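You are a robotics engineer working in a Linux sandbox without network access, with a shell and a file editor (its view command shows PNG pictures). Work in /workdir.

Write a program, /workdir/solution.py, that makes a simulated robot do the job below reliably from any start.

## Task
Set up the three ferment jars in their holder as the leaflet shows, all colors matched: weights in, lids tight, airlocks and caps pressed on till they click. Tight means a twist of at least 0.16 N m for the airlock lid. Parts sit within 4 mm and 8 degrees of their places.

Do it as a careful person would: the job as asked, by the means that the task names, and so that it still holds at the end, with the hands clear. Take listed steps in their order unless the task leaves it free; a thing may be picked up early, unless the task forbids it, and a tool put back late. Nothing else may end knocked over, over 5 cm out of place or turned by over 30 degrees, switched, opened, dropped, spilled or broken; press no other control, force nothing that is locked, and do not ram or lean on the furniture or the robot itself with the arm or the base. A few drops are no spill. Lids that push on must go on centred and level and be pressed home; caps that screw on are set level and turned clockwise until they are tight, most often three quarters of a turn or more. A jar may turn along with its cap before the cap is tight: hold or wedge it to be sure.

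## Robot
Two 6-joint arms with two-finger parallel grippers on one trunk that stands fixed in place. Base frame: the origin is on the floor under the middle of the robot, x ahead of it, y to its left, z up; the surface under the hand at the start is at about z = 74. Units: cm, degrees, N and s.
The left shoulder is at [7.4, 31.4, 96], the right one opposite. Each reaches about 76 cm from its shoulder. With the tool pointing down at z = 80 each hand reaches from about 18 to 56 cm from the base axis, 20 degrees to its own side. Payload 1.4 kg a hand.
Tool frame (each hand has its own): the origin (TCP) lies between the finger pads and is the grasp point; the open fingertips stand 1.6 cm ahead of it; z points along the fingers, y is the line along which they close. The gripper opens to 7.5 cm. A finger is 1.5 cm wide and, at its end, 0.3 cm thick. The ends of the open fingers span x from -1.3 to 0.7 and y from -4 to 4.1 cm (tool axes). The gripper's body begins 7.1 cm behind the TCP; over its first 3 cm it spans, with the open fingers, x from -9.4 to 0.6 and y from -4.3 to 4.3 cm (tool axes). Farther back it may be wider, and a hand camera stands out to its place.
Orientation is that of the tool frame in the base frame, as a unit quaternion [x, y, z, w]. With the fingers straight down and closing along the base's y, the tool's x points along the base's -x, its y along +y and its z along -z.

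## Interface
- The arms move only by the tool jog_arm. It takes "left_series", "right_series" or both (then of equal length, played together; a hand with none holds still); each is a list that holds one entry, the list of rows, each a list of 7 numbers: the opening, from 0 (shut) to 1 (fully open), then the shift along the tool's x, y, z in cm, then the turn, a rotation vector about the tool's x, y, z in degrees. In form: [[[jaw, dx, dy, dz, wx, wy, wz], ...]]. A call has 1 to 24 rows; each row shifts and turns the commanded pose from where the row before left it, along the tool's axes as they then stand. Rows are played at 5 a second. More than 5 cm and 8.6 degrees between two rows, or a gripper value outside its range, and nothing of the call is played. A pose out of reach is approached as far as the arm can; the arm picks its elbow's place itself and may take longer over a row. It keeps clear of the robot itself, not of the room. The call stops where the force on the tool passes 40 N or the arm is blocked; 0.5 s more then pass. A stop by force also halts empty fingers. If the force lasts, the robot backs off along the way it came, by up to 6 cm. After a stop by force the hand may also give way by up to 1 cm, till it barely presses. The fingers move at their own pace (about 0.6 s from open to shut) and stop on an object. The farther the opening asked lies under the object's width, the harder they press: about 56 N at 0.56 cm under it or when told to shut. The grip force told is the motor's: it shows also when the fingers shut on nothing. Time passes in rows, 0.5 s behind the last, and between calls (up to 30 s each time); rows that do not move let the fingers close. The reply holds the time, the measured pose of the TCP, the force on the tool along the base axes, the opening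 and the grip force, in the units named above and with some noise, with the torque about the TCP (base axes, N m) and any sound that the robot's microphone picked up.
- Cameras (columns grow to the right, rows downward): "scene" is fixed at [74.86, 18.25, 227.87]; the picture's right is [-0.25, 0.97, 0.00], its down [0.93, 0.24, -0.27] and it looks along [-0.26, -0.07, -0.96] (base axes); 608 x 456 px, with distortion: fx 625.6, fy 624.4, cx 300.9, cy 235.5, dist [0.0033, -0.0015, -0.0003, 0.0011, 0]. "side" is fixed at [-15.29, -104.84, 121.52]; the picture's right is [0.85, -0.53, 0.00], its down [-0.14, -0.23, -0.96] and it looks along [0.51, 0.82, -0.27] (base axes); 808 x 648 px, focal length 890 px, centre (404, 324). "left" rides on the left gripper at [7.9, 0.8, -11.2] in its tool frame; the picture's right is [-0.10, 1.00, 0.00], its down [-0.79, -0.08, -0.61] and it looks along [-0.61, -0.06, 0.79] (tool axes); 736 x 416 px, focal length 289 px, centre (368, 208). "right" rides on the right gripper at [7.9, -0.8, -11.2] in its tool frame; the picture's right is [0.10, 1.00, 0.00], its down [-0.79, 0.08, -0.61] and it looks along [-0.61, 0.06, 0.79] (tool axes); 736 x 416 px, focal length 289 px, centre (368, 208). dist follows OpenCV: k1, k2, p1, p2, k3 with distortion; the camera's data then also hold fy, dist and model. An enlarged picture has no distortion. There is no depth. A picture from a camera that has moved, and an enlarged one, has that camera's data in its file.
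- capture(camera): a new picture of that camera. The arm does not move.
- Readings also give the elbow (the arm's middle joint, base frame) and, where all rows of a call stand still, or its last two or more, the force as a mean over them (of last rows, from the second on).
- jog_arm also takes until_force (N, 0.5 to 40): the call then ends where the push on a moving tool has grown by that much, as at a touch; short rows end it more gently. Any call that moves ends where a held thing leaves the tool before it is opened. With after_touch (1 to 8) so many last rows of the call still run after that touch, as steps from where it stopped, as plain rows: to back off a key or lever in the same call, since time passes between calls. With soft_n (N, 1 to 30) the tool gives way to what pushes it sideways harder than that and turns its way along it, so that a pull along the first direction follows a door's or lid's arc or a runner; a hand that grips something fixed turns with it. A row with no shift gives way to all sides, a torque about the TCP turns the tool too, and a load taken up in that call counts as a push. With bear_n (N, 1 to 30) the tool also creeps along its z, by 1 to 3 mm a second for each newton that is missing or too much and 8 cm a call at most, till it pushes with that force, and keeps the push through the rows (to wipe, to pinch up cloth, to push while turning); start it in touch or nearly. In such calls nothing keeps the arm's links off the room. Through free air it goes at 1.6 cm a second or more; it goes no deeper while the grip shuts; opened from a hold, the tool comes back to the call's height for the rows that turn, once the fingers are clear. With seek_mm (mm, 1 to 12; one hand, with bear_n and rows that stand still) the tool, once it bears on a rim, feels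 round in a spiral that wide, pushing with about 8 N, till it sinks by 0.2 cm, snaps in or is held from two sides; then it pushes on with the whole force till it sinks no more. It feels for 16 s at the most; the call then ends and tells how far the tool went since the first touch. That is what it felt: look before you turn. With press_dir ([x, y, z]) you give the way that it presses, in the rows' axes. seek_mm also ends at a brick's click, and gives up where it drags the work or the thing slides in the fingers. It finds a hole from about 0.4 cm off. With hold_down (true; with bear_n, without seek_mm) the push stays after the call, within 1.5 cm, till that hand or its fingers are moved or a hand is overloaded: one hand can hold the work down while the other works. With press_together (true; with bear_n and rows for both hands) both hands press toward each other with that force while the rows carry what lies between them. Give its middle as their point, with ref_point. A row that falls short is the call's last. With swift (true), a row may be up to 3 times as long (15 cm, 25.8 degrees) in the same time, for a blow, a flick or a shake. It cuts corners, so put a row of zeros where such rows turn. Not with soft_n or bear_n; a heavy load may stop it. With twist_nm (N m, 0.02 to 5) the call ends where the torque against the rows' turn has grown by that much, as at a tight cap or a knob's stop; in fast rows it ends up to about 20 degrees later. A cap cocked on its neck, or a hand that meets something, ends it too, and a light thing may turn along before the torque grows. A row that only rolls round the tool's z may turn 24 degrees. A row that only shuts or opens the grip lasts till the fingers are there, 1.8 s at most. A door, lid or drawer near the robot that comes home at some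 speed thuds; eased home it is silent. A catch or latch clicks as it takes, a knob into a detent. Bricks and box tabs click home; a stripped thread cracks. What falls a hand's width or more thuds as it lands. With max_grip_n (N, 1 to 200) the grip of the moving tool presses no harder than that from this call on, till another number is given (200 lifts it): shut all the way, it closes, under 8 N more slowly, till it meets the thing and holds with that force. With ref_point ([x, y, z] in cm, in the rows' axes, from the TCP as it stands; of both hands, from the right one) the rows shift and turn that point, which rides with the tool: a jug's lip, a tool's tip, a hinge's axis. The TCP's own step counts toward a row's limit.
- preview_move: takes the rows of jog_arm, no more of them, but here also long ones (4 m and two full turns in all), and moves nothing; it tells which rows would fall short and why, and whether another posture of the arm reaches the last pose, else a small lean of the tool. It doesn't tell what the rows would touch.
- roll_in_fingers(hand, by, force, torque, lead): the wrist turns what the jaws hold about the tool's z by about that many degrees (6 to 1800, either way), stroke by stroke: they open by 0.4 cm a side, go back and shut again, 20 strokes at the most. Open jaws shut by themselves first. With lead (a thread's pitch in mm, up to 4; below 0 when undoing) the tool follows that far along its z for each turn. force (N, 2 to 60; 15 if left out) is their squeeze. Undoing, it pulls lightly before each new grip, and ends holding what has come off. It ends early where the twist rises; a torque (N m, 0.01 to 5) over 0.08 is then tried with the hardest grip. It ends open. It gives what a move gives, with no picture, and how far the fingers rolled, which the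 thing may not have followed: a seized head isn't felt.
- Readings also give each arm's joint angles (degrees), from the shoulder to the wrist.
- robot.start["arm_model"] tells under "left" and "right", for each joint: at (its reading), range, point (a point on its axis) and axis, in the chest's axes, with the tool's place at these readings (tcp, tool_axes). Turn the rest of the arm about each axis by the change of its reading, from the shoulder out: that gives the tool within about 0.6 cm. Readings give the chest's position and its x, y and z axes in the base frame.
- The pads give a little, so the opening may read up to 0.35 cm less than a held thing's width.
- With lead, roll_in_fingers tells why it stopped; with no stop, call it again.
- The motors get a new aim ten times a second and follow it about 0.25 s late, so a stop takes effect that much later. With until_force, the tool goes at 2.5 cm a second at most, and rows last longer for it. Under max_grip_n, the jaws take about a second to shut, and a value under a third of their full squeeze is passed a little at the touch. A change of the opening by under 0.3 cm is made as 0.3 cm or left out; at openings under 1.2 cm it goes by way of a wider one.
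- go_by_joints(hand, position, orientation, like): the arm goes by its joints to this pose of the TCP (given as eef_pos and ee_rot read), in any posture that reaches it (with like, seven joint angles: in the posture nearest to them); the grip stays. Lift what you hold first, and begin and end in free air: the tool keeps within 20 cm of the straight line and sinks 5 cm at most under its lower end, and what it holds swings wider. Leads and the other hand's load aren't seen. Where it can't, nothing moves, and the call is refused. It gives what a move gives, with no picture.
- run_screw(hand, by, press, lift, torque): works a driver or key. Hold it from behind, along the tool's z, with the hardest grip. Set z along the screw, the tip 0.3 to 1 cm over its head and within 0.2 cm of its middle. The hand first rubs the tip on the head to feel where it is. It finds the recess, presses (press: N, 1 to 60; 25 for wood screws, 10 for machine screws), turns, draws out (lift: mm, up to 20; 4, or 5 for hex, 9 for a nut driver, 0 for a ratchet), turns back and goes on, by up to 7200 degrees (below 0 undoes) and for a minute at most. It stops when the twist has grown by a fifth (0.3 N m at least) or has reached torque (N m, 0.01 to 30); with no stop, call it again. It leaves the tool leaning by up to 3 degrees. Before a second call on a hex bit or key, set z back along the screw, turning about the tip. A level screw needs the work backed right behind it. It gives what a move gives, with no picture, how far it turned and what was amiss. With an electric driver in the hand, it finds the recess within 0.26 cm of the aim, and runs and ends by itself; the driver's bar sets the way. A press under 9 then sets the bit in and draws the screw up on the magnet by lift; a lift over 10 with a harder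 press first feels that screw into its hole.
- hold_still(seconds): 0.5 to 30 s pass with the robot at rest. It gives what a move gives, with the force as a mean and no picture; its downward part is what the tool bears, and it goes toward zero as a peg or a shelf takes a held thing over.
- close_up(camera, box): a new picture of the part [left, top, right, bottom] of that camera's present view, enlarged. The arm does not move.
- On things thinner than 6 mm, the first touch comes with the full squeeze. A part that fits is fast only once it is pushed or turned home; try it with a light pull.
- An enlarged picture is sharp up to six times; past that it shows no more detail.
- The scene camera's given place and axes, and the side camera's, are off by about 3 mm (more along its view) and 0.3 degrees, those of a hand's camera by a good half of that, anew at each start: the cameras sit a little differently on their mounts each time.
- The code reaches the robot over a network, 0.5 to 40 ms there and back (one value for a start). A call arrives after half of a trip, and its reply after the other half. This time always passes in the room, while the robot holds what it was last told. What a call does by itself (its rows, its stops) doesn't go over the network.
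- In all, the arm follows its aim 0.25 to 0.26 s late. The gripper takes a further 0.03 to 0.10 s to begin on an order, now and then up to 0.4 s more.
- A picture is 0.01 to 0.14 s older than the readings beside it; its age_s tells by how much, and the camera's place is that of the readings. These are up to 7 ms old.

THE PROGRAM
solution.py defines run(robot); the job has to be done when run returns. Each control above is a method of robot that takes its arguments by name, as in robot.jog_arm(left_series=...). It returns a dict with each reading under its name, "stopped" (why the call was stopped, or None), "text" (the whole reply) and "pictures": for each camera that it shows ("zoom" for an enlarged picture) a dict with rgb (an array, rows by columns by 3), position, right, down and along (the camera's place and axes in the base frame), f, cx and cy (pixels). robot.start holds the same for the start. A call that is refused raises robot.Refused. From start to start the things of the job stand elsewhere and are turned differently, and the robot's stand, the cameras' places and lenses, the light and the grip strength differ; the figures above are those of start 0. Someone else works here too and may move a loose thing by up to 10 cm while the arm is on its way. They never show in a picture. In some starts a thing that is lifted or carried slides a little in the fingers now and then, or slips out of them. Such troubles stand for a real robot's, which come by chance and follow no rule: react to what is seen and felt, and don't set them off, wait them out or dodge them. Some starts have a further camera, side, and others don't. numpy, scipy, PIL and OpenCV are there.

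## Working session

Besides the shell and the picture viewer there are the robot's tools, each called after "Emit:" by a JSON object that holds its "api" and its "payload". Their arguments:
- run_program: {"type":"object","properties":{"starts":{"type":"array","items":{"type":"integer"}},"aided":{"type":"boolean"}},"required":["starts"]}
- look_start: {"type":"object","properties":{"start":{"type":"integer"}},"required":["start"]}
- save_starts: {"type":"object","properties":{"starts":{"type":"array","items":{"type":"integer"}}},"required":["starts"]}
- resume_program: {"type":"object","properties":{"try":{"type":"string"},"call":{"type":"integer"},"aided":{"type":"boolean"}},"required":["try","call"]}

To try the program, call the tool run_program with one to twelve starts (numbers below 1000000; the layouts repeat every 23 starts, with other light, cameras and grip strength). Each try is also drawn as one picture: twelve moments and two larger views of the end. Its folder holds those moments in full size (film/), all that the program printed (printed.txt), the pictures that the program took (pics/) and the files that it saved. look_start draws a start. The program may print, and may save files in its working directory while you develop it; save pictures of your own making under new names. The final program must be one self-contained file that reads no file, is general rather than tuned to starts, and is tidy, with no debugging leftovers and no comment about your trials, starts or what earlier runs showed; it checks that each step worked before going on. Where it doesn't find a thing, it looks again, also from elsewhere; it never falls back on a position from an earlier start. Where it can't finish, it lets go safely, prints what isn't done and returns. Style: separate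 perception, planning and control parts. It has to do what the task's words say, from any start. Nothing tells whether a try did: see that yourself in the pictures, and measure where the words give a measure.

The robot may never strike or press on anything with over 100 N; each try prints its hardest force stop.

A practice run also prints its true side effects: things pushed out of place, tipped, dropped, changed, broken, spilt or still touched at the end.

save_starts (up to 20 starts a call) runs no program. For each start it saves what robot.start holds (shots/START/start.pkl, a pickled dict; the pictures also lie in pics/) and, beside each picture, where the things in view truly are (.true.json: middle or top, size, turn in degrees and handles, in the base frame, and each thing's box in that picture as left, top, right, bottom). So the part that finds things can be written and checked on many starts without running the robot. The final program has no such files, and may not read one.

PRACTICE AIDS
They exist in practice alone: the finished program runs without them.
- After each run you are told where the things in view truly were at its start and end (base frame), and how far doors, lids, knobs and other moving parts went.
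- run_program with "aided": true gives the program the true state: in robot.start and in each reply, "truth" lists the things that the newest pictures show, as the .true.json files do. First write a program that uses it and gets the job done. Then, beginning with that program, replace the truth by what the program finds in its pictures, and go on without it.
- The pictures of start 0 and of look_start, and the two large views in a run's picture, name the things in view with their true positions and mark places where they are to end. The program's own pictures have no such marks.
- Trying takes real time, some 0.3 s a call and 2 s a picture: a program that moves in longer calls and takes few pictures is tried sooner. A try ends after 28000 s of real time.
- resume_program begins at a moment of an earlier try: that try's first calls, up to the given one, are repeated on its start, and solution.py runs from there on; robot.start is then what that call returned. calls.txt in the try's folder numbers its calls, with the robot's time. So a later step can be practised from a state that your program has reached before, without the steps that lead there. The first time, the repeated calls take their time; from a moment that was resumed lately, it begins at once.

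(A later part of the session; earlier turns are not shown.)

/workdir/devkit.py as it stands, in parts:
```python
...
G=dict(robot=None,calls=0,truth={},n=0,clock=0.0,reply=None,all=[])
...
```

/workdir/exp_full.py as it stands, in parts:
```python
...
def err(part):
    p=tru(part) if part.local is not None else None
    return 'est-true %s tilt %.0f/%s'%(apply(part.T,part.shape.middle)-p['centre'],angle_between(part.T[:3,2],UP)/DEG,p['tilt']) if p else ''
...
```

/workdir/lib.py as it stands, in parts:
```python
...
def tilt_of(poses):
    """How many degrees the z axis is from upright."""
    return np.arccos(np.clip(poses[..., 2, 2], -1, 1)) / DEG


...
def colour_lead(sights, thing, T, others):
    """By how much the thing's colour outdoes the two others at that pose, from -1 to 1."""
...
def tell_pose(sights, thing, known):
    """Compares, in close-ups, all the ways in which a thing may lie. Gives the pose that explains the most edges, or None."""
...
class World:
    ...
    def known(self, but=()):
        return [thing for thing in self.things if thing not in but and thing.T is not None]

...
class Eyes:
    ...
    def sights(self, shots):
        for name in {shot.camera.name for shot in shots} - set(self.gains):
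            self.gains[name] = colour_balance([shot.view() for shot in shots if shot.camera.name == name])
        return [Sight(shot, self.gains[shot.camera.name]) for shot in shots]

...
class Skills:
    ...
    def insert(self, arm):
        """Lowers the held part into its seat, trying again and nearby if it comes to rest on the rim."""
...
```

```bash
cd /workdir && cat src/d_detect.py && cat exp_upset.py && cat exp_full.py && cat L
```

```text
# ======================================================================================
# Perception: finding things by their colours
# ======================================================================================

COLOURS = ('green', 'purple', 'orange')     # in the order of the holder's labels
TABLE_COLOUR = np.array([0.93, 1.0, 0.89])
TABLE_AREA = ((16.0, -62.0), (84.0, 76.0))


def table_grid(low, high, z, step):
    x, y = (np.arange(a, b + step / 2, step) for a, b in zip(low, high))
    return np.dstack([*np.meshgrid(x, y), np.full((len(y), len(x)), z)])


def colour_balance(views):
    """The gains of red, green and blue that give the table its true colour in one camera's pictures."""
    grid = table_grid((20, -35), (60, 55), TABLE, 1.5).reshape(-1, 3)
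    colours = np.vstack([sample(v.rgb, v.project(grid)[None])[0][v.shows(grid)] for v in views]) + 1.0
    ratios = colours / colours[:, 1:2] / TABLE_COLOUR
    table = (np.abs(ratios - 1).max(1) < 0.17) & (colours[:, 1] > 50)
    return 1 / np.median(ratios[table], axis=0) if table.sum() > 30 else np.ones(3)


def ramp(x, low, high):
    return np.clip((x - low) / (high - low), 0, 1)


def paint_maps(rgb):
    """For each paint, how much each pixel looks like it, from 0 to 1."""
    hue, saturation, value = cv2.split(cv2.cvtColor(rgb, cv2.COLOR_RGB2HSV))
    pale = saturation - 0.28 * ramp(value, 130, 45)

    def tint(hues, saturations, saturation=saturation):
        around = (hue - hues[0]) % 360 + hues[0]
        fits = np.minimum(ramp(around, *hues[:2]), ramp(around, hues[3], hues[2]))
        return np.minimum(fits, ramp(saturation, *saturations))

    table = tint((55, 70, 150, 175), (0.0, 0.04)) * ramp(pale, 0.3, 0.2)
    vivid = ramp(saturation + 0.001 * (value - 180) - 0.012 * (hue - 30), 0.62, 0.72)
    glaring = ramp(value, 215, 240) * ramp(hue, 35, 32)
    orange = tint((4, 12, 36, 40), (0.36, 0.44)) * np.maximum(vivid, glaring)
    bluish = ramp((0.8 * rgb[..., 0] + rgb[..., 2]) / (rgb[..., 1] + 0.1), 1.62, 1.665)
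    maps = {
        'green': tint((74, 86, 130, 145), (0.2, 0.3), pale), 'green jar': tint((44, 52, 130, 145), (0.18, 0.28), pale),
        'purple': tint((280, 300, 350, 362), (0.13, 0.22)), 'purple jar': tint((280, 300, 368, 378), (0.2, 0.35)),
        'orange': orange, 'orange jar': np.maximum(orange, tint((4, 12, 24, 28), (0.45, 0.58))),
        'blue': np.maximum(tint((135, 165, 220, 250), (0.03, 0.07)) * bluish, 0.45 * ramp(pale, 0.06, 0.0)),
        'clear': ramp(saturation, 0.45, 0.33) * (1 - 0.6 * table * ramp(saturation, 0.05, 0.1)),
        'wood': tint((8, 16, 46, 54), (0.28, 0.4)),
        'table': tint((55, 70, 190, 205), (0.0, 0.04)) * ramp(pale, 0.34, 0.24),
        'white': ramp(saturation, 0.33, 0.25) * ramp(value, 70, 110) * (1 - table),
    }
    for paint in maps:
        lit = ramp(value, 40, 80) if paint.startswith('orange') else ramp(value, 14, 32)
        maps[paint] = 0.35 + (maps[paint] - 0.35) * lit
    return {**maps, 'black': ramp(value, 110, 70) * ramp(saturation * value, 45, 25)}


def silhouette(points, to_pixels, image, value):
    corners = cv2.convexHull(np.round(np.clip(to_pixels(points), -2000, 4000) * 16).astype(np.int32))
    cv2.fillConvexPoly(image, corners, value, shift=4)


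class Sight:
    """The paints that one shot shows, and which of its pixels are not yet accounted for."""

    def __init__(self, shot, gains):
        self.shot = shot
        rgb = cv2.GaussianBlur(shot.view().rgb.astype(np.float32), (0, 0), 0.8)
        self.paints = {paint: np.uint8(255 * amount + 0.5) for paint, amount in paint_maps(rgb * gains.astype(np.float32)).items()}
        self.account_for(())

    def amount(self, paint, pixels):
        return sample(self.paints[paint], pixels) / np.float32(255)

    def account_for(self, things):
        self.view = view = self.shot.view()
        regions = [apply(T, hull.points) for shape, T in view.blockers for hull in shape.hulls]
        regions += [apply(thing.T, points) for thing in things for points in thing.shape.covers]
        mask = np.ones(view.size[::-1], np.float32)
        for points in regions:
            if view.depth(points).min() > 1:
                silhouette(points, view.project, mask, 0)
        self.open = cv2.erode(mask, np.ones((5, 5)))

    def seen_from_above(self, grid, paints):
        """For each paint, on a level grid: +1 where it is seen, -1 where it is not, 0 where hidden."""
        pixels = self.view.project(grid)
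        inside = ((pixels > 0) & (pixels < np.array(self.view.size) - 1)).all(-1) & (self.view.depth(grid) > 3)
        weight = (inside * sample(self.open, pixels) * ramp(unit(self.view.eye - grid)[..., 2], 0.3, 0.65)).astype(np.float32)
        return {paint: (2 * self.amount(paint, pixels) - 1) * weight for paint in paints}, weight


def merged_from_above(sights, grid, paints):
    seen = [sight.seen_from_above(grid, paints) for sight in sights]
    total = np.maximum(sum(weight for _, weight in seen), 0.5)
    return {paint: sum(maps[paint] for maps, _ in seen) / total for paint in paints}


def correlate(image, kernel):
    return cv2.filter2D(image, -1, kernel.astype(np.float32), borderType=cv2.BORDER_CONSTANT)


def find_flat(sights, pattern, z, yaws, taken=(), step=0.7):
    """The best pose for a flat pattern of (low corner, high corner, paint, weight), and its score up to 1."""
    grid = table_grid(*TABLE_AREA, z, step)
    paints = {patch[2] for patch in pattern}
    maps = merged_from_above(sights, grid, paints)
    for colour in paints & set(COLOURS):
        maps[colour] = cv2.dilate(maps[colour], np.ones((3, 3)))     # spreads it over a label's lettering
    half = int(max(np.linalg.norm(box(*patch[:2]), axis=1).max() for patch in pattern) / step) + 1
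    best = (-np.inf, None)
    for yaw in yaws:
        R = rot(UP * yaw)
        kernels = np.zeros((len(pattern), 2 * half + 1, 2 * half + 1), np.float32)
        for kernel, (low, high, _, weight) in zip(kernels, pattern):
            silhouette(box(low, high), lambda p: p @ R[:2, :2].T / step + half, kernel, 1)
            kernel *= weight / kernel.sum() / sum(abs(patch[3]) for patch in pattern)
        score = sum(correlate(maps[paint], sum(k for k, patch in zip(kernels, pattern) if patch[2] == paint))
                    for paint in paints)
        for T in taken:
            score[np.linalg.norm(grid - T[:3, 3], axis=-1) < 15] = -1
        at = np.unravel_index(score.argmax(), score.shape)
        best = max(best, (score[at], pose((*grid[at][:2], TABLE), R)), key=lambda pair: pair[0])
    return best[1], best[0]


def board_pattern(x, y):
    """A wooden board with bare table round it."""
    inner = [((-x, -y), (x, 1.5 - y)), ((-x, y - 1.5), (x, y)), ((-x, -y), (1.5 - x, y)), ((x - 1.5, -y), (x, y))]
    outer = [((-x, -y - 2), (x, -y - 0.5)), ((-x, y + 0.5), (x, y + 2)), ((-x - 2, -y), (-x - 0.5, y)), ((x + 0.5, -y), (x + 2, y))]
    return ([((-x, -y), (x, y), 'wood', 2)] + [(*patch, 'wood', 1) for patch in inner]
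            + [(*patch, 'table', 1) for patch in outer])


HOLDER_PATTERN = board_pattern(14.5, 5.5) + [
    ((x - 3, LABEL_OFFSET - 0.9), (x + 3, LABEL_OFFSET + 0.9), colour, 1.5) for x, colour in zip(POCKETS[:2, 0], COLOURS)]
LEAFLET_PATTERN = [((0.5, -20), (2.5, 20), 'white', 3), ((-2.5, -20), (-0.5, 20), 'table', 3),
                   ((0.5, -20), (2.5, -17), 'white', 0.5), ((0.5, 17), (2.5, 20), 'white', 0.5),
                   ((0.5, -26), (2, -23), 'white', -0.5), ((0.5, 23), (2, 26), 'white', -0.5)]


def own_paint(thing, colour=None):
    return 'blue' if thing.kind == 'weight' else (colour or thing.colour) + ' jar' * (thing.kind == 'jar')


def colour_lead(sights, thing, T, others):
    """By how much the thing's colour outdoes the two others at that pose, from -1 to 1."""
    points, amounts, total = apply(T, thing.shape.coat), np.zeros(len(COLOURS)), 1e-6
    for sight in sights if thing.colour else ():
        view = sight.shot.view(others)
        pixels = view.project(points[view.shows(points)])
        if len(pixels):
            amounts += [sight.amount(own_paint(thing, colour), pixels[None]).sum() * view.scale(T[:3, 3]) for colour in COLOURS]
            total += len(pixels) * view.scale(T[:3, 3])
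    own = np.array(COLOURS) == thing.colour
    return (amounts[own].sum() - amounts[~own].max()) / total


def colour_share(sight, thing, others):
    """How much of the thing's colour shows where it is thought to be; None if that place can't be seen."""
    view = sight.shot.view(others)
    facing = thing.shape.coat[~thing.shape.hides(apply(inv(thing.T), view.eye), thing.shape.coat, -0.05)]
    points = apply(thing.T, facing)
    seen = view.shows(points, 6, 0.6)
    if seen.sum() < max(12, 0.6 * len(points)) or view.scale(thing.T[:3, 3]) < 6:
        return None
    size = int(0.7 * view.scale(thing.T[:3, 3])) | 1
    paint = cv2.dilate(cv2.blur(sight.paints[own_paint(thing)], (3, 3)), np.ones((size, size)))
    return sample(paint, view.project(points[seen])[None]).mean() / 255


def colour_spots(sights, paint, z, count, boards):
    """The places at that height with the most of a paint that is not yet accounted for."""
    grid = table_grid(*TABLE_AREA, z, 0.5)
    seen = [sight.seen_from_above(grid, [paint]) for sight in sights]
    amount = sum(np.maximum(maps[paint], 0) for maps, _ in seen) / (sum(weight for _, weight in seen) + 1)
    for board in boards:
        if board.kind == 'holder' and paint.startswith('orange'):     # its wood is nearly of that colour
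            amount[(np.abs(apply(inv(board.T), grid)[..., :2]) < np.array(HOLDER_SIZE[:2]) / 2 + 1).all(-1)] *= 0.3
    amount = cv2.GaussianBlur(amount, (0, 0), 2.4) - 0.8 * cv2.GaussianBlur(amount, (0, 0), 8)
    spots = []
    while len(spots) < count and amount.max() > 0.02:
        spots.append(grid[np.unravel_index(amount.argmax(), amount.shape)])
        amount[np.linalg.norm(grid - spots[-1], axis=-1) < 3.2] = 0
    return spots


def match_paints(sights, thing, poses, spot, reach, step=0.3):
    """Slides the thing from each pose, by up to reach, to where its paints match. Gives (score, pose) for each."""
    own, near = own_paint(thing), int(reach / step)
    half = int((4 + 1.1 * thing.shape.middle[2]) / step)
    grid = table_grid(spot[:2] - (half + near) * step, spot[:2] + (half + near) * step, spot[2], step)
    names = [own if paint == 'own' else paint for _, paint in thing.shape.paints]
    regions = [[apply(T, points) for points, _ in thing.shape.paints] for T in poses]
    total, area = np.zeros((2, len(poses), (2 * near + 1) ** 2))
    for sight in sights:
        maps, weight = sight.seen_from_above(grid, set(names))
        eye = sight.view.eye
        if weight[half:-half, half:-half].max() < 0.1:
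            continue

        def to_cells(points):
            flat = eye + (points - eye) * (spot[2] - eye[2]) / np.minimum(points[:, 2:] - eye[2], -1)
            return (flat - spot)[:, :2] / step + half

        def summed(image, masks):
            used = masks.any(0)
            windows = np.lib.stride_tricks.sliding_window_view(image, used.shape)[:, :, used]
            return masks[:, used].astype(np.float32) @ windows.reshape(total.shape[1], -1).T * step ** 2 * unit(eye - spot)[2]

        drawn = np.zeros((len(poses), 2 * half + 1, 2 * half + 1), np.uint8)
        for image, posed in zip(drawn, regions):
            for points, name in sorted(zip(posed, names), key=lambda pair: -np.linalg.norm(pair[0].mean(0) - eye)):
                silhouette(points, to_cells, image, names.index(name) + 1)
        shares = {name: (drawn == names.index(name) + 1) * (0.4 if name == 'clear' else 1) for name in names}
        around = np.array([cv2.dilate(image, np.ones((5, 5))) > 0 for image in drawn]) & (drawn == 0)
        score = sum(summed(maps[name], share) for name, share in shares.items()) - 0.7 * summed(np.maximum(maps[own], 0), around)
        seen = summed(weight, sum(shares.values()))
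        if sight.shot.hand is None:
            seen = seen * ramp(score / (seen + 0.1), -0.6, -0.2)
            score = np.maximum(score, -0.2 * seen)
        total, area = total + score, area + seen
    scores = total / (area + 0.3 * np.pi * thing.shape.radius ** 2)
    return [(score.max(), shifted(T, (np.r_[divmod(score.argmax(), 2 * near + 1)[::-1], near] - near) * step))
            for T, score in zip(poses, scores)]
from exp_full import *
_rel=lib.releases
def upset(job,part,target,drop):
    w,sk=job.world,job.skills; things=w.known([part])
    grips=[g for g in GRIPS[part.kind] if g.tilt>=(45 if part.kind!='jar' else 20)]
    picks=Costs(job.arms,grips,part.T,lambda arm,grip:best_grasp(arm,grip,part.T,things)[0])
    found=cheapest(picks.bounds,1,picks)
    if not found: return False
    arm,grip=found[0][1]; sk.pick(arm,part,grip)
    def rel(kind,local,width):
        h,c=_rel(kind,local,width); return h,np.abs(tilt_of(h@local)-target)/10
    lib.releases=rel
    try: spot=plan_set_down(arm,things)
    finally: lib.releases=_rel
    log('UPSET',part,'tilt %.0f'%tilt_of(spot),spot[:3,3])
    sk.make_room_for(arm); sk.go(arm,shifted(spot@inv(part.local),drop*UP)); sk.release(arm)
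    part.T=shifted(part.T,(TABLE+2-part.T[2,3])*UP) if part.kind!='jar' else part.T
    part.tried.clear()
    return True
_ss=Skills.set_down
def ss(self,arm,spot):
    part=arm.held; log('  spot tilt %.0f hand %.0f'%(tilt_of(spot),180-tilt_of(spot@inv(part.local)))); _ss(self,arm,spot); log('  after',part,part.upset,err(part))
Skills.set_down=ss
def run(robot):
    job,resumed=begin(robot); w=job.world; G['on']=False
    k=START%3; parts=[w.parts['cap'][(k+2)%3],w.parts['cap'][k],w.parts['weight'][k],w.parts['lid'][(k+1)%3],w.parts['jar'][k]][:5 if START%2 else 4]
    try:
        job.find([w.holder,*parts])
        for i,part in enumerate(parts[::-1]):
            try: upset(job,part,45 if part.kind=='jar' else 130,0.5+2*((START+i)%3)*(part.kind!='jar'))
            except Trouble as t:
                log('PRINT upset',t)
                with contextlib.suppress(Trouble): job.recover(part,t)
        for part in parts:
            if part.base is None: part.lose(fallen=True); part.misses=[]
        job.survey(SURVEYS[0]); 
        for part in parts: log('FOUND',part,None if part.local is None else part.T[:3,3],err(part))
        checkpoint(job,'found')
        for part in parts:
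            if part.local is not None and part.base is None: job.skills.examine(part)
        for part in w.parts['airlock'][:2] if START%2==0 else ():
            if part.local is not None: part.upset=True; job.skills.examine(part)
        for part in parts:
            for _ in range(5):
                if G['clock']>640: return
                try:
                    if part.local is None:
                        job.find([part]); log('FOUND',part,part.T[:3,3],err(part))
                    if part.base is None:
                        if part.upset: job.skills.examine(part)
                        if part.local is None: continue
                        if not part.overturned: break
                        job.advance(part)
                    else: job.skills.put_away(part.base)
                except Trouble as t:
                    log('PRINT',part,t)
                    with contextlib.suppress(Trouble): job.recover(part,t)
    except Exception: log(traceback.format_exc()); raise
    finally: job.finish()
from devkit import *
NAMES={'jar':'ferment jar','weight':'pickling weight','lid':'airlock lid','airlock':'airlock','cap':'airlock cap','holder':'jar holder'}
def tru(thing,T=None):
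    at=apply(thing.T if T is None else T,thing.shape.middle)
    c=[t for _,ts in reversed(G.get('recent',[])) for t in ts if t['name']==NAMES[thing.kind] or (thing.kind=='jar' and t['name'].endswith('ferment jar'))]
    return min(c,key=lambda t:round(np.linalg.norm(np.array(t['centre'])-at))) if c else None
def versus(w,part,seat):
    d=apply(part.T,part.shape.middle)-apply(seat,part.shape.middle)
    s='est %s lean %.1f'%(d,angle_between(part.T[:3,2],seat[:3,2])/DEG)
    b=w.below(part); p,q=tru(part),tru(b)
    if p and q:
        B=pose(np.array(q['centre'])-b.shape.middle,rot(UP*heading(b.T[:3,0])))
        if b.kind=='holder': B[:3,:3]=rot(UP*(heading(b.T[:3,0])+wrap(q['yaw']*DEG-heading(b.T[:3,0]),np.pi/2)))
        s+=' TRUE %s tilt %s/%s'%(np.array(p['centre'])-apply(w.seat(part,B),part.shape.middle),p['tilt'],q['tilt'])
    return s
def err(part):
    p=tru(part) if part.local is not None else None
    return 'est-true %s tilt %.0f/%s'%(apply(part.T,part.shape.middle)-p['centre'],angle_between(part.T[:3,2],UP)/DEG,p['tilt']) if p else ''
traced(Skills,'lower',lambda s,r,arm,goal:'h=%.2f lateral %s F %s'%(r,(arm.T[:2,3]-goal[:2,3]),arm.force))
traced(Skills,'shut',lambda s,r,arm,part,grip,sq:'%s w %.2f grip %s %s'%(part,arm.width,arm.reply[arm.name+'_grip_force'],err(part)))
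def cf(s,r,arm,part,goal):
    return '%s shift %s miss %s turn %.1f q %s'%(part,apply(r,PINCH)-apply(goal,PINCH),apply(arm.T,PINCH)-apply(r,PINCH),np.linalg.norm(difference(r,arm.T)[3:])/DEG,np.round(arm.q/DEG))
traced(Skills,'centre_fingers',cf)
traced(Skills,'line_up',lambda s,r,arm,slide:versus(s.world,arm.held,r))
traced(Skills,'twist',lambda s,r,arm,c,arc,step,tq:'%.0f of %.0f stiff %s tq %s F %s w %.2f'%(r[0]/DEG,arc/DEG,r[1],arm.torque,arm.force,arm.width))
traced(Arm,'push',lambda s,r,f:'%.0f clicks %d F %s w %.2f at %s'%(f,s.clicks,s.force,s.width,s.T[:3,3]))
traced(Skills,'post_spotter',lambda s,r,arm,part:s.spotter and s.spotter.name)
_mis=lib.misfit
def misfit_(T,seat):
    r=_mis(T,seat); f=sys._getframe(1)
    if f.f_code.co_name=='confirm':
        part=f.f_locals['part']; old=part.T; part.T=T; log('   confirm',part,versus(f.f_locals['self'].world,part,seat)); part.T=old
    return r
lib.misfit=misfit_
def announce(cls,name,show):
    f=getattr(cls,name)
    def g(self,*a,**k):
        log(show(self,*a,**k)); return f(self,*a,**k)
    setattr(cls,name,g)
announce(Skills,'take_hold',lambda s,arm,part,grip,goal,sq:'HOLD %s %s h%.1f t%.0f at %s'%(part,arm.name,grip.height,grip.tilt,part.T[:3,3]))
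announce(Skills,'set_down',lambda s,arm,spot:'SETDOWN %s'%spot[:3,3])
announce(Job,'survey',lambda s,p:'SURVEY missing %s'%[str(t) for t in s.world.missing()][:4])
_fit=Job.fit
def fit_(self,part):
    G['on']=True; checkpoint(self,str(part)); _fit(self,part)
Job.fit=fit_
def pr(*a): log('PRINT',*a); print(*a)
lib.print=pr
def run(robot):
    job,resumed=begin(robot)
    try: job.work()
    except Trouble as t: pr('Giving up',t)
    except Exception: log(traceback.format_exc()); raise
    finally: job.finish()
_ex=Eyes.examine
def ex(self,shots,part):
    t=tru(part) if part.local is not None else None; before=err(part)
    pickle.dump((self,shots,part,[ts for _,ts in G.get('recent',[])]),open('ex_%d.pkl'%G['calls'],'wb'))
    _ex(self,shots,part); log('EXAMINED',part,[s.camera.name for s in shots],'before',before,'after',err(part) if part.local is not None else 'LOST')
Eyes.examine=ex
#!/bin/sh
# L run from to [grep -v pattern]
sed -E "s/[\"'](left|right) joints allow[^]]*\]',? ?//g; s/'head pan, tilt': '[^']*',? ?//; s/'[0-9.]+ times;[^']*': '',? ?//; s/'taken': '',? ?//" /workdir/runs/$1/dev.txt | grep -Ev "ODD [a-z_]+ \{\}" | awk -v a=${2:-0} -v b=${3:-99999} '{n=substr($1,2)+0; if(n>=a&&n<=b)print}' | grep -Ev "${4:-XXXX}" | sed -E 's/ +/ /g; s/\[ /[/g; s/ \]/]/g' | cut -c1-190
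```

```bash
cd /workdir && cat devkit.py && ls runs/ | grep 026 && ls runs/026_start143 | head -40
```

```text
"""Dev harness: logging of looks, checkpoints, truth."""
import sys, os, pickle, json, time, traceback
sys.path.insert(0,'/workdir')
import lib
from lib import *
np.set_printoptions(precision=2,suppress=True,linewidth=200)
G=dict(robot=None,calls=0,truth={},n=0,clock=0.0,reply=None,all=[])
LOG=open('dev.txt','a',buffering=1) if os.path.basename(os.getcwd())[0].isdigit() else sys.stdout
def log(*a): print('[%d %.0fs]'%(G['calls'],G['clock']),*a,file=LOG)
class Proxy:
    def __getattr__(self,name):
        if name.startswith('__'): raise AttributeError(name)
        f=getattr(G['robot'],name)
        if not callable(f) or isinstance(f,type): return f
        def call(**k):
            r=f(**k); G['calls']+=1; G['clock']=r.get('clock',G['clock']); G['reply']=r
            if r.get('truth'):
                G['last']=r['truth']; G['recent']=[x for x in G.get('recent',[]) if x[0]>=G['calls']-1]+[(G['calls'],r['truth'])]
            odd={x:str(r[x])[:110] for x in r if r[x] is not None and not x.startswith(('left_','right_','chest')) and x not in ('text','clock','pictures','truth','taken') and 'joints allow' not in x and 'head pan' not in x and 'times; it' not in x}
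            if odd: log('ODD',name,odd)
            return r
        return call
def sname(sh):
    for k,v in SHAPES.items():
        if v is sh: return k
    return float(2*np.abs(sh.hulls[0].points[:,1]).min())
_search=lib.search_pose
def search(views,shape,mean,information,*a,**k):
    fit=_search(views,shape,mean,information,*a,**k)
    caller=sys._getframe(1).f_code.co_name
    if caller=='measure' or (caller=='fit_board' and G.get('on')):
        tag=sys._getframe(2 if caller=='measure' else 3).f_code.co_name; G['n']+=1
        members=[(sname(s),T) for s,T in shape.members] if isinstance(shape,Group) else [(sname(shape),np.eye(4))]
        pickle.dump(dict(n=G['n'],call=G['calls'],tag=tag,views=[dict(png=cv2.imencode('.jpg',v.rgb,[cv2.IMWRITE_JPEG_QUALITY,97])[1],focal=v.focal,centre=v.centre,camera=v.camera,blockers=[(sname(s),T) for s,T in v.blockers]) for v in views],
            members=members,mean=mean,information=information,T=fit.T,score=fit.score,truth=G.get('last')),open('looks.pkl','ab'))
        d=difference(fit.T,mean); mid=SHAPES[members[0][0]].middle
        log('   look',G['n'],tag,members[0][0],'x%d'%len(views),'score %.2f len %.0f surp %.1f'%(fit.score,fit.length,fit.surprise),apply(fit.T,mid)-apply(mean,mid),np.round(d[3:]/DEG,1))
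    return fit
lib.search_pose=search
def traced(cls,name,show=None):
    f=getattr(cls,name)
    def g(self,*a,**k):
        r=f(self,*a,**k)
        log('  ',name,show(self,r,*a,**k) if show else r); return r
    setattr(cls,name,g)
def checkpoint(job,name):
    pickle.dump((job,G['calls']),open(f'ck_{G["calls"]}.pkl','wb')); log('CHECKPOINT',name)
def begin(robot):
    G['robot']=robot
    if robot.start.get('clock',1)>0:
        import glob
        cfg=json.load(open('/workdir/resume.json')); s=os.getcwd().split('start')[-1]
        job,G['calls']=pickle.load(open(cfg[s],'rb')); G['on']=True
        return job,True
    return Job(Proxy()),False

def true(name,near):
    c=[t for t in G.get('last') or [] if name==t['name'] or (name=='jar' and 'ferment jar' in t['name'])]
    if not c: return None
    t=min(c,key=lambda t:np.linalg.norm(np.array(t['centre'][:2])-near[:2]))
    return '%s yaw %s tilt %s z %s'%(t['centre'],t['yaw'],t['tilt'],t['foot_top_z'])
START=int(os.getcwd().split('start')[-1]) if 'start' in os.getcwd() else -1
026_start142
026_start143
026_start144
026_start145
026_start146
026_start147
026_start148
026_start149
026_start150
026_start151
026_start152
026_start153
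calls.txt
ck_118.pkl
dev.txt
ex_126.pkl
ex_136.pkl
ex_146.pkl
ex_155.pkl
ex_165.pkl
ex_213.pkl
ex_268.pkl
ex_298.pkl
ex_327.pkl
film
film.png
looks.pkl
pics
printed.txt
solution.py
```

```bash
cd /workdir && cp -r src tmp/src_v7 && for s in 142 143 144 145 146 147 148 149 150 151 152 153; do echo "== $s"; ./L 026_start$s 0 9999 'stops so far' | grep -E "EXAMINED|PRINT|ODD" | cut -c1-175; done | head -230
```

```text
== 142
[106 203s] EXAMINED green cap ['scene', 'left', 'right'] before est-true [-0.1 0.24 -0.28] tilt 11/180 after est-true [-0.04 -0.02 -0.07] tilt 177/180
[117 228s] EXAMINED purple cap ['scene', 'left', 'right'] before est-true [-0.02 0.3 -0.22] tilt 9/180 after est-true [0.01 0.03 -0.11] tilt 178/180
[127 251s] EXAMINED weight ['scene', 'left', 'left'] before est-true [-0.46 0.22 -0.01] tilt 143/180 after LOST
[136 273s] EXAMINED orange lid ['scene', 'right', 'left'] before est-true [0.04 0.19 -0.18] tilt 179/180 after est-true [0.03 0.05 -0.23] tilt 179/180
[146 306s] EXAMINED green airlock ['scene', 'right', 'left'] before est-true [-0.2 0.05 0.09] tilt 88/90 after est-true [-0.03 -0.14 0.32] tilt 87/90
[155 329s] EXAMINED purple airlock ['scene', 'left', 'left'] before est-true [-0.06 0.2 0.01] tilt 86/90 after est-true [0.28 0.12 0.02] tilt 89/90
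[184 385s] EXAMINED green cap ['scene', 'right', 'left'] before est-true [0.07 0.15 -0.02] tilt 171/180 after est-true [0.03 0.04 -0.16] tilt 178/180
[277 518s] EXAMINED purple cap ['scene', 'left', 'right'] before est-true [-0.04 0.14 0.19] tilt 43/0 after est-true [0.05 0.06 -0.06] tilt 2/0
[304 567s] EXAMINED weight ['scene', 'left', 'left'] before est-true [-0.41 0.17 -0.22] tilt 148/180 after LOST
[329 614s] EXAMINED weight ['scene', 'left', 'left'] before est-true [-0.31 0.22 -0.13] tilt 144/180 after LOST
[354 660s] EXAMINED weight ['scene', 'left', 'left'] before est-true [-0.38 0.17 -0.17] tilt 143/180 after LOST
[355 672s] PRINT Not done: green jar, purple jar, orange jar, weight, weight, weight, green lid, purple lid, orange lid, green airlock, purple airlock, orange airlock, green c
== 143
[126 233s] EXAMINED purple cap ['scene', 'left', 'right'] before est-true [0.69 -0.25 -0.19] tilt 15/180 after est-true [0.7 -0.34 -0.14] tilt 179/180
[136 260s] EXAMINED orange cap ['scene', 'right', 'left'] before est-true [0.65 -0.15 0.02] tilt 13/180 after est-true [0.6 -0.31 -0.25] tilt 180/180
[146 284s] EXAMINED weight ['scene', 'left', 'left'] before est-true [0.78 -0.46 0.11] tilt 129/129 after est-true [0.83 -0.46 -0.11] tilt 129/129
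[155 304s] EXAMINED green lid ['scene', 'right', 'left'] before est-true [0.42 -0.32 -0.16] tilt 176/180 after est-true [0.45 -0.23 0.05] tilt 179/180
[165 331s] EXAMINED orange jar ['scene', 'left', 'left'] before est-true [0.96 -0.29 0.18] tilt 89/90 after LOST
[213 414s] EXAMINED purple cap ['scene', 'left', 'right'] before est-true [0.86 -0.29 0.21] tilt 33/0 after est-true [0.79 -0.25 -0.06] tilt 1/0
[221 435s] PRINT orange cap stopped in row 3 (left hand): the force on the tool passed its limit at 40 N (the readings are from after the stop); the commanded pose is now the 
[268 500s] EXAMINED orange cap ['scene', 'right', 'left'] before est-true [1.69 -1.82 1.29] tilt 92/180 after est-true [0.65 -0.4 -0.31] tilt 179/180
[298 553s] EXAMINED orange cap ['scene', 'right', 'left'] before est-true [1.79 -1.8 1.38] tilt 91/180 after est-true [0.65 -0.28 -0.19] tilt 179/180
[327 600s] EXAMINED orange cap ['scene', 'right', 'left'] before est-true [0.52 -0.2 0.13] tilt 165/180 after est-true [0.62 -0.3 -0.22] tilt 180/180
[371 672s] PRINT Not done: green jar, purple jar, orange jar, weight, weight, weight, green lid, purple lid, orange lid, green airlock, purple airlock, orange airlock, green c
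== 144
[84 151s] PRINT Not done: green jar, purple jar, orange jar, weight, weight, weight, green lid, purple lid, orange lid, green airlock, purple airlock, orange airlock, green ca
== 145
[122 238s] EXAMINED green cap ['scene', 'left', 'left'] before est-true [0.1 0.07 -0.02] tilt 10/180 after est-true [-0.09 -0.12 -0.12] tilt 179/180
[131 257s] EXAMINED purple cap ['scene', 'right', 'left'] before est-true [-0.14 0.05 -0.08] tilt 9/180 after est-true [0.01 0.24 0.08] tilt 176/180
[142 281s] EXAMINED weight ['scene', 'left', 'left'] before est-true [0.84 -0.77 0.38] tilt 92/129 after LOST
[152 306s] EXAMINED orange lid ['scene', 'right', 'left'] before est-true [-0.05 0.13 -0.21] tilt 177/180 after est-true [-0.04 0.09 -0.13] tilt 179/180
[164 342s] EXAMINED purple jar ['scene', 'left', 'left'] before est-true [-0.42 -0.66 0.04] tilt 86/90 after LOST
[194 400s] EXAMINED green cap ['scene', 'right', 'left'] before est-true [0.8 -0.54 1.33] tilt 82/180 after est-true [-0.03 0.1 -0.09] tilt 178/180
[213 427s] PRINT green cap the fingers stay 0.7 cm from their place on the green cap
[218 437s] PRINT green cap the green cap needs another grasp
[330 616s] EXAMINED weight ['scene', 'right', 'right'] before after LOST
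[355 656s] EXAMINED weight ['scene', 'right', 'right'] before after LOST
[356 659s] PRINT Not done: green jar, purple jar, orange jar, weight, weight, weight, green lid, purple lid, orange lid, green airlock, purple airlock, orange airlock, green c
== 146
[71 138s] PRINT upset the purple cap has moved
[97 184s] EXAMINED purple cap ['scene', 'right', 'left'] before est-true [-0.79 -0.3 -0.13] tilt 2/0 after est-true [-0.75 -0.26 0.06] tilt 3/0
[107 210s] EXAMINED orange cap ['scene', 'left', 'right'] before est-true [-0.22 -0.12 -0.03] tilt 1/180 after est-true [-0.26 -0.29 -0.15] tilt 180/180
[116 233s] EXAMINED weight ['scene', 'left', 'left'] before est-true [0.26 -0.65 0.14] tilt 91/90 after est-true [0.17 -0.49 0.] tilt 90/90
[125 253s] EXAMINED green lid ['scene', 'right', 'left'] before est-true [-0.49 -0.3 -0.13] tilt 178/180 after est-true [-0.41 -0.26 -0.13] tilt 179/180
[135 281s] EXAMINED green airlock ['scene', 'right', 'left'] before est-true [-0.57 -0.2 0.18] tilt 88/90 after est-true [-0.67 -0.42 0.13] tilt 89/90
[144 305s] EXAMINED purple airlock ['scene', 'right', 'right'] before est-true [-0.83 -0.22 0.12] tilt 88/90 after est-true [-0.89 -0.31 0.17] tilt 88/90
[151 320s] PRINT orange cap stopped in row 3 (right hand): the force on the tool passed its limit at 40 N (the readings are from after the stop); the commanded pose is now the
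[222 421s] EXAMINED orange cap ['scene', 'left', 'right'] before est-true [-0.39 -0.33 0.23] tilt 18/0 after est-true [-0.28 -0.23 -0.04] tilt 1/0
[293 528s] EXAMINED green lid ['scene', 'left', 'right'] before est-true [-0.55 -0.59 0.59] tilt 26/0 after est-true [-0.16 -0.3 0.] tilt 1/0
[296 547s] PRINT Not done: green jar, purple jar, orange jar, weight, weight, weight, green lid, purple lid, orange lid, green airlock, purple airlock, orange airlock, green c
== 147
[109 211s] ODD jog_arm {'right hand out of reach, approached as far as the arm can': "row 20 (row 20: the arm would meet the robot's body; short by 1.1 cm and 0.0 degrees)"}
[113 214s] EXAMINED orange cap ['scene', 'left', 'right'] before est-true [-0.62 -0.37 -0.13] tilt 12/180 after est-true [-0.67 -0.46 -0.07] tilt 177/180
[122 238s] EXAMINED green cap ['scene', 'right', 'left'] before est-true [-0.51 -0.12 -0.12] tilt 8/180 after est-true [-0.5 -0.21 -0.3] tilt 178/180
[132 262s] EXAMINED weight ['scene', 'left', 'right'] before est-true [-0.64 -0.43 0.13] tilt 128/129 after est-true [-0.69 -0.42 0.03] tilt 128/129
[137 283s] ODD jog_arm {'left hand out of reach, approached as far as the arm can': "row 19 (row 19: the arm would meet the robot's body; short by 0.8 cm and 1.0 degrees)"}
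[143 291s] EXAMINED purple lid ['scene', 'left', 'right'] before est-true [-0.59 -0.35 -0.21] tilt 178/180 after est-true [-0.61 -0.33 -0.07] tilt 179/180
[144 302s] ODD jog_arm {'left hand out of reach, approached as far as the arm can': 'row 4 (row 4: the arm would meet the other arm; short by 2.6 cm and 2.0 degrees)'}
[145 303s] ODD jog_arm {'left hand out of reach, approached as far as the arm can': 'row 1 (row 1: the arm would meet the other arm; short by 4.3 cm and 3.0 degrees)'}
[155 325s] EXAMINED green jar ['scene', 'left', 'left'] before est-true [-0.78 -0.45 0.28] tilt 5/0 after est-true [-0.66 -0.4 0.12] tilt 0/0
[256 474s] EXAMINED green cap ['scene', 'right', 'left'] before est-true [-0.3 -0.23 0.64] tilt 41/0 after est-true [-0.56 -0.37 -0.17] tilt 1/0
[286 524s] EXAMINED weight ['scene', 'left', 'right'] before est-true [-0.72 -0.27 0.] tilt 2/0 after est-true [-0.75 -0.31 0.08] tilt 0/0
[331 596s] PRINT Not done: green jar, purple jar, orange jar, weight, weight, weight, green lid, purple lid, orange lid, green airlock, purple airlock, orange airlock, green c
== 148
[56 112s] PRINT Not done: green jar, purple jar, orange jar, weight, weight, weight, green lid, purple lid, orange lid, green airlock, purple airlock, orange airlock, green ca
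== 149
[116 228s] EXAMINED purple cap ['scene', 'right', 'left'] before est-true [0.12 -0.16 -0.1] tilt 9/180 after est-true [0.08 -0.19 -0.11] tilt 179/180
[126 255s] EXAMINED orange cap ['scene', 'right', 'left'] before est-true [0.07 -0.23 -0.05] tilt 177/180 after est-true [0.13 -0.26 -0.12] tilt 180/180
[137 283s] EXAMINED weight ['scene', 'left', 'left'] before est-true [0.6 -0.8 0.19] tilt 128/129 after est-true [0.2 -0.46 -0.05] tilt 129/129
[146 302s] EXAMINED green lid ['scene', 'right', 'left'] before est-true [0. -0.17 -0.16] tilt 179/180 after est-true [-0.06 -0.03 -0.05] tilt 179/180
[156 332s] EXAMINED orange jar ['scene', 'left', 'left'] before est-true [0.15 -0.45 0.11] tilt 0/0 after est-true [0.18 -0.43 0.15] tilt 1/0
[250 480s] EXAMINED orange cap ['scene', 'right', 'left'] before est-true [0.07 -0.3 0.65] tilt 34/0 after est-true [0.04 -0.41 -0.14] tilt 1/0
[281 538s] EXAMINED weight ['scene', 'left', 'right'] before est-true [1.09 1.32 0.37] tilt 47/0 after est-true [0.1 -0.42 0.06] tilt 1/0
[321 605s] PRINT Not done: green jar, purple jar, orange jar, weight, weight, weight, green lid, purple lid, orange lid, green airlock, purple airlock, orange airlock, green c
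== 150
[108 200s] EXAMINED orange cap ['scene', 'right', 'right'] before est-true [-1. -0.2 -0.19] tilt 12/180 after est-true [-1.07 -0.23 -0.15] tilt 180/180
[117 220s] EXAMINED green cap ['scene', 'left', 'right'] before est-true [-1.04 -0.45 -0.18] tilt 173/180 after est-true [-0.99 -0.45 -0.12] tilt 179/180
[128 249s] EXAMINED weight ['scene', 'left', 'left'] before est-true [-0.91 -0.63 0.14] tilt 130/129 after est-true [-0.82 -0.58 -0.04] tilt 130/129
[136 270s] EXAMINED purple lid ['scene', 'right', 'right'] before est-true [-1.13 -0.27 -0.22] tilt 177/180 after est-true [-1.1 -0.26 -0.21] tilt 179/180
[144 291s] EXAMINED green airlock ['scene', 'right', 'right'] before est-true [-0.93 -0.43 0.06] tilt 88/90 after est-true [-0.95 -0.46 0.11] tilt 89/90
[152 305s] EXAMINED purple airlock ['scene', 'right', 'right'] before est-true [-1.04 -0.2 0.04] tilt 87/90 after est-true [-0.84 -0.17 0.26] tilt 88/90
[275 483s] EXAMINED weight ['scene', 'left', 'left'] before est-true [-0.04 -0.9 1.06] tilt 64/0 after est-true [-0.9 -0.52 0.29] tilt 0/0
[290 513s] ODD jog_arm {'the left forearm leant on something, up to 9 N': ''}
[291 514s] ODD jog_arm {'the left forearm leant on something, up to 8 N': ''}
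[319 556s] PRINT Not done: green jar, purple jar, orange jar, weight, weight, weight, green lid, purple lid, orange lid, green airlock, purple airlock, orange airlock, green c
== 151
[75 141s] PRINT Not done: green jar, purple jar, orange jar, weight, weight, weight, green lid, purple lid, orange lid, green airlock, purple airlock, orange airlock, green ca
== 152
[34 77s] PRINT upset the weight has moved
[86 168s] EXAMINED purple cap ['scene', 'right', 'left'] before est-true [0.37 0.15 -0.33] tilt 4/180 after est-true [0.34 0.03 -0.09] tilt 179/180
[97 195s] EXAMINED orange cap ['scene', 'left', 'right'] before est-true [0.33 0.24 -0.42] tilt 10/180 after est-true [0.29 0.01 -0.06] tilt 178/180
[107 221s] EXAMINED weight ['scene', 'left', 'left'] before est-true [-0.23 -0.12 -0.49] tilt 139/0 after est-true [0.18 0.01 0.06] tilt 0/0
[116 243s] EXAMINED green lid ['scene', 'right', 'left'] before est-true [0.44 -0.01 -0.36] tilt 179/180 after est-true [0.57 0.26 -0.02] tilt 179/180
[126 272s] EXAMINED green airlock ['scene', 'right', 'left'] before est-true [0.18 0.19 0.02] tilt 101/102 after est-true [0.24 0.21 0.19] tilt 100/102
[135 296s] EXAMINED purple airlock ['scene', 'right', 'left'] before est-true [0.24 0.28 0.01] tilt 89/90 after est-true [0.22 0.17 0.15] tilt 88/90
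[182 373s] EXAMINED purple cap ['scene', 'right', 'left'] before est-true [0.55 0.07 0.04] tilt 42/0 after est-true [0.36 -0.08 -0.24] tilt 1/0
[204 417s] ODD jog_arm {'left hand out of reach, approached as far as the arm can': "row 18 (row 18: the arm would meet the robot's body; short by 0.4 cm and 1.0 degrees)"}
[210 424s] EXAMINED orange cap ['scene', 'left', 'right'] before est-true [41.43 18.59 0.71] tilt 173/180 after est-true [0.32 -0.03 -0.14] tilt 179/180
[263 516s] EXAMINED orange cap ['scene', 'left', 'right'] before est-true [0.52 0.1 0.23] tilt 13/0 after est-true [0.31 -0.03 -0.06] tilt 1/0
[303 580s] PRINT Not done: green jar, purple jar, orange jar, weight, weight, weight, green lid, purple lid, orange lid, green airlock, purple airlock, orange airlock, green c
== 153
[122 236s] EXAMINED orange cap ['scene', 'left', 'right'] before est-true [-0.25 0.28 -0.13] tilt 14/180 after est-true [-0.36 0.02 -0.1] tilt 179/180
[131 262s] EXAMINED green cap ['scene', 'right', 'left'] before est-true [-0.38 0.18 -0.09] tilt 12/180 after est-true [-0.29 0.07 -0.06] tilt 179/180
[141 285s] EXAMINED weight ['scene', 'right', 'right'] before after LOST
[150 301s] EXAMINED purple lid ['scene', 'left', 'right'] before est-true [-0.38 0.1 -0.2] tilt 178/180 after est-true [-0.32 0.03 -0.15] tilt 179/180
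[161 335s] EXAMINED green jar ['scene', 'left', 'left'] before est-true [-0.24 0.07 0.22] tilt 90/90 after LOST
[176 366s] PRINT orange cap the orange cap has turned in the fingers
[177 379s] ODD jog_arm {'stopped': 'stopped in row 1 (right hand): the held thing left the tool; the commanded pose is now the measured one', 'stopped in row 1 (right hand)': 
[180 384s] PRINT orange cap the orange cap has left the hand
[209 441s] EXAMINED orange cap ['scene', 'right', 'left'] before est-true [-0.34 0.27 0.06] tilt 14/180 after est-true [-0.33 0.18 0.02] tilt 180/180
[280 548s] EXAMINED green cap ['scene', 'left', 'right'] before est-true [-1.13 -0.61 1.19] tilt 83/180 after est-true [-0.31 -0.04 -0.] tilt 179/180
[300 576s] PRINT green cap the fingers stay 0.7 cm from their place on the green cap
[349 638s] EXAMINED weight ['scene', 'left', 'left'] before est-true [-0.2 0.02 0.15] tilt 130/129 after est-true [-0.27 -0.12 -0.16] tilt 128/129
[371 679s] PRINT Not done: green jar, purple jar, orange jar, weight, weight, weight, green lid, purple lid, orange lid, green airlock, purple airlock, orange airlock, green c
```

```bash
cd /workdir && cat > tmp/ex.py <<'EOF'
import sys; sys.path.insert(0,'/workdir')
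from exp_full import *
import glob
def load(p):
    eyes,shots,part,recent=pickle.load(open(p,'rb'))
    for th in eyes.world.things: pass
    G['recent']=[(0,ts) for ts in recent]
    return eyes,shots,part
def detail(p,verbose=True):
    eyes,shots,part=load(p); known=eyes.world.known([part]); sights=eyes.sights(shots)
    print(p,part,err(part),flush=True)
    rows=[]
    _s=lib.search_pose; calls=[]
    def s(views,shape,T,*a,**k):
        f=_s(views,shape,T,*a,**k); calls.append((len(views),T,f)); return f
    lib.search_pose=s
    t=time.time(); T=lib.tell_pose(sights,part,known); t=time.time()-t; lib.search_pose=_s
    n=len(shots)+1
    old=part.T
    for i in range(0,len(calls),n):
        joint=calls[i][2]; fits=[c[2] for c in calls[i+1:i+n]]
        part.T=joint.T
        ev=sum(f.length*(f.merit-0.004*joint.surprise-0.25) for f in fits)
        rows.append((ev,'  ev %.1f start tilt %.0f %s surp %.1f'%(ev,tilt_of(calls[i][1]),err(part),joint.surprise)+' '+' '.join('%.2f/%.0f'%(f.merit,f.length) for f in fits)+' lead %.2f'%colour_lead(sights,part,joint.T,known)))
    for ev,r in sorted(rows,reverse=True)[:5 if verbose else 2]: print(r)
    part.T=T if T is not None else old
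    print('  =>','LOST' if T is None else err(part),'%.0fs n=%d'%(t,len(rows)),flush=True)
if __name__=='__main__':
    for a in sys.argv[1:]:
        s,c=a.split('/'); detail('/workdir/runs/026_start%s/ex_%s.pkl'%(s,c))
EOF
export OMP_NUM_THREADS=1 OPENBLAS_NUM_THREADS=1
(python tmp/ex.py 143/165 145/164 153/161 147/155 > tmp/o1.txt 2>&1 &  python tmp/ex.py 142/127 145/142 145/330 153/141 143/146 > tmp/o2.txt 2>&1; wait); cat tmp/o1.txt tmp/o2.txt
```

```text
/workdir/runs/026_start143/ex_165.pkl orange jar est-true [ 0.96 -0.29  0.18] tilt 89/90
  ev -16.2 start tilt 0 est-true [ 2.34 -2.17  2.34] tilt 8/90 surp 3.7 0.26/83 0.12/74 0.20/69 lead 0.68
  ev -20.8 start tilt 0 est-true [ 1.76 -2.51  2.11] tilt 7/90 surp 17.0 0.29/81 0.18/78 0.21/71 lead 0.67
  ev -25.8 start tilt 90 est-true [ 1.   -2.57 -0.4 ] tilt 85/90 surp 8.2 0.18/70 0.13/76 0.17/63 lead 0.85
  ev -30.6 start tilt 90 est-true [ 2.06 -2.29  0.33] tilt 102/90 surp 14.9 0.17/66 0.19/75 0.12/65 lead 0.81
  ev -31.5 start tilt 90 est-true [ 2.26 -2.01  0.21] tilt 75/90 surp 14.8 0.21/66 0.15/79 0.14/69 lead 0.82
  => LOST 5s n=8
/workdir/runs/026_start145/ex_164.pkl purple jar est-true [-0.42 -0.66  0.04] tilt 86/90
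  ev -3.1 start tilt 0 est-true [-0.68 -1.38  1.96] tilt 7/90 surp 7.2 0.32/79 0.19/69 0.27/72 lead 0.48
  ev -6.6 start tilt 0 est-true [-0.12 -0.48  2.1 ] tilt 4/90 surp 2.2 0.34/78 0.21/69 0.13/72 lead 0.48
  ev -15.5 start tilt 0 est-true [-0.11 -0.6   2.04] tilt 7/90 surp 13.9 0.26/79 0.20/67 0.23/74 lead 0.47
  ev -24.5 start tilt 90 est-true [-0.01 -1.57  0.11] tilt 89/90 surp 3.2 0.13/69 0.15/67 0.15/64 lead 0.52
  ev -29.9 start tilt 90 est-true [-1.29 -1.25  0.18] tilt 86/90 surp 7.6 0.10/70 0.12/64 0.18/66 lead 0.51
  => LOST 5s n=8
/workdir/runs/026_start153/ex_161.pkl green jar est-true [-0.24  0.07  0.22] tilt 90/90
  ev -22.5 start tilt 90 est-true [ 1.62 -1.6   0.  ] tilt 93/90 surp 2.4 0.25/56 0.11/70 0.10/70 lead 0.82
  ev -23.8 start tilt 0 est-true [ 0.68 -2.16  2.07] tilt 4/90 surp 14.2 0.27/64 0.14/74 0.18/74 lead 0.69
  ev -25.9 start tilt 0 est-true [ 0.96 -1.88  2.33] tilt 3/90 surp 9.6 0.19/64 0.10/73 0.21/74 lead 0.68
  ev -27.8 start tilt 90 est-true [ 1.01 -2.02  0.04] tilt 95/90 surp 7.2 0.22/56 0.11/69 0.09/68 lead 0.85
  ev -28.5 start tilt 90 est-true [ 1.42 -1.9  -0.07] tilt 94/90 surp 3.9 0.10/55 0.15/70 0.10/65 lead 0.83
  => LOST 5s n=8
/workdir/runs/026_start147/ex_155.pkl green jar est-true [-0.78 -0.45  0.28] tilt 5/0
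  ev 83.9 start tilt 0 est-true [-0.66 -0.4   0.12] tilt 0/0 surp 0.6 0.60/76 0.64/74 0.64/74 lead 0.50
  ev 72.2 start tilt 0 est-true [-0.66 -0.4   0.12] tilt 0/0 surp 13.6 0.60/76 0.64/74 0.64/74 lead 0.50
  ev 60.7 start tilt 0 est-true [-0.63 -0.44  0.22] tilt 4/0 surp 14.5 0.53/77 0.61/74 0.60/74 lead 0.51
  ev -21.8 start tilt 90 est-true [-2.33 -0.69 -2.04] tilt 89/0 surp 4.3 0.27/69 0.14/70 0.08/68 lead 0.46
  ev -23.3 start tilt 0 est-true [-0.45 -0.61 -0.19] tilt 6/0 surp 17.8 0.26/81 0.23/74 0.16/72 lead 0.48
  => est-true [-0.66 -0.4   0.12] tilt 0/0 4s n=8
/workdir/runs/026_start142/ex_127.pkl weight est-true [-0.46  0.22 -0.01] tilt 143/180
  ev -5.7 start tilt 130 est-true [-0.49  0.19 -0.02] tilt 141/180 surp 4.5 0.37/18 0.07/18 0.05/18 lead 0.00
  ev -7.1 start tilt 90 est-true [-0.04 -0.68  0.53] tilt 101/180 surp 5.9 0.15/19 0.22/22 0.07/18 lead 0.00
  ev -7.1 start tilt 90 est-true [-0.14 -0.69  0.54] tilt 101/180 surp 6.3 0.16/19 0.24/22 0.06/19 lead 0.00
  ev -7.2 start tilt 0 est-true [-0.46 -0.47 -0.33] tilt 2/180 surp 2.2 0.40/25 0.02/22 0.01/23 lead 0.00
  ev -7.2 start tilt 0 est-true [-4.3   8.69  0.1 ] tilt 1/180 surp 1.3 0.00/18 0.00/10 0.00/0 lead 0.00
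  => LOST 7s n=12
/workdir/runs/026_start145/ex_142.pkl weight est-true [ 0.84 -0.77  0.38] tilt 92/129
  ev -4.1 start tilt 130 est-true [-7.08  4.66  0.21] tilt 127/129 surp 8.5 0.12/15 0.00/0 0.01/6 lead 0.00
  ev -4.5 start tilt 130 est-true [-7.02  4.37  0.11] tilt 131/129 surp 3.7 0.06/14 0.00/0 0.01/6 lead 0.00
  ev -4.8 start tilt 130 est-true [-6.93  4.75  0.18] tilt 130/129 surp 4.0 0.05/14 0.00/0 0.01/7 lead 0.00
  ev -5.7 start tilt 130 est-true [-6.94  5.18  0.12] tilt 129/129 surp 4.0 0.02/16 0.00/0 0.01/7 lead 0.00
  ev -8.4 start tilt 90 est-true [0.04 0.24 0.6 ] tilt 99/129 surp 4.1 0.07/18 0.04/20 0.25/18 lead 0.00
  => LOST 6s n=12
/workdir/runs/026_start145/ex_330.pkl weight 
  => LOST 0s n=0
/workdir/runs/026_start153/ex_141.pkl weight 
  => LOST 0s n=0
/workdir/runs/026_start143/ex_146.pkl weight est-true [ 0.78 -0.46  0.11] tilt 129/129
  ev 15.2 start tilt 130 est-true [ 0.83 -0.46 -0.11] tilt 129/129 surp 4.0 0.58/19 0.51/19 0.53/18 lead 0.00
  ev 13.7 start tilt 130 est-true [ 0.86 -0.45 -0.13] tilt 130/129 surp 6.0 0.57/19 0.50/19 0.49/18 lead 0.00
  ev -2.4 start tilt 130 est-true [ 1.11 -0.28 -0.16] tilt 138/129 surp 4.3 0.21/19 0.15/18 0.31/18 lead 0.00
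  ev -5.1 start tilt 130 est-true [ 1.35 -0.14 -0.05] tilt 134/129 surp 12.3 0.24/20 0.13/18 0.25/18 lead 0.00
  ev -7.2 start tilt 0 est-true [0.73 0.1  0.06] tilt 5/129 surp 1.4 0.23/25 0.14/22 0.07/22 lead 0.00
  => est-true [ 0.83 -0.46 -0.11] tilt 129/129 6s n=9
```

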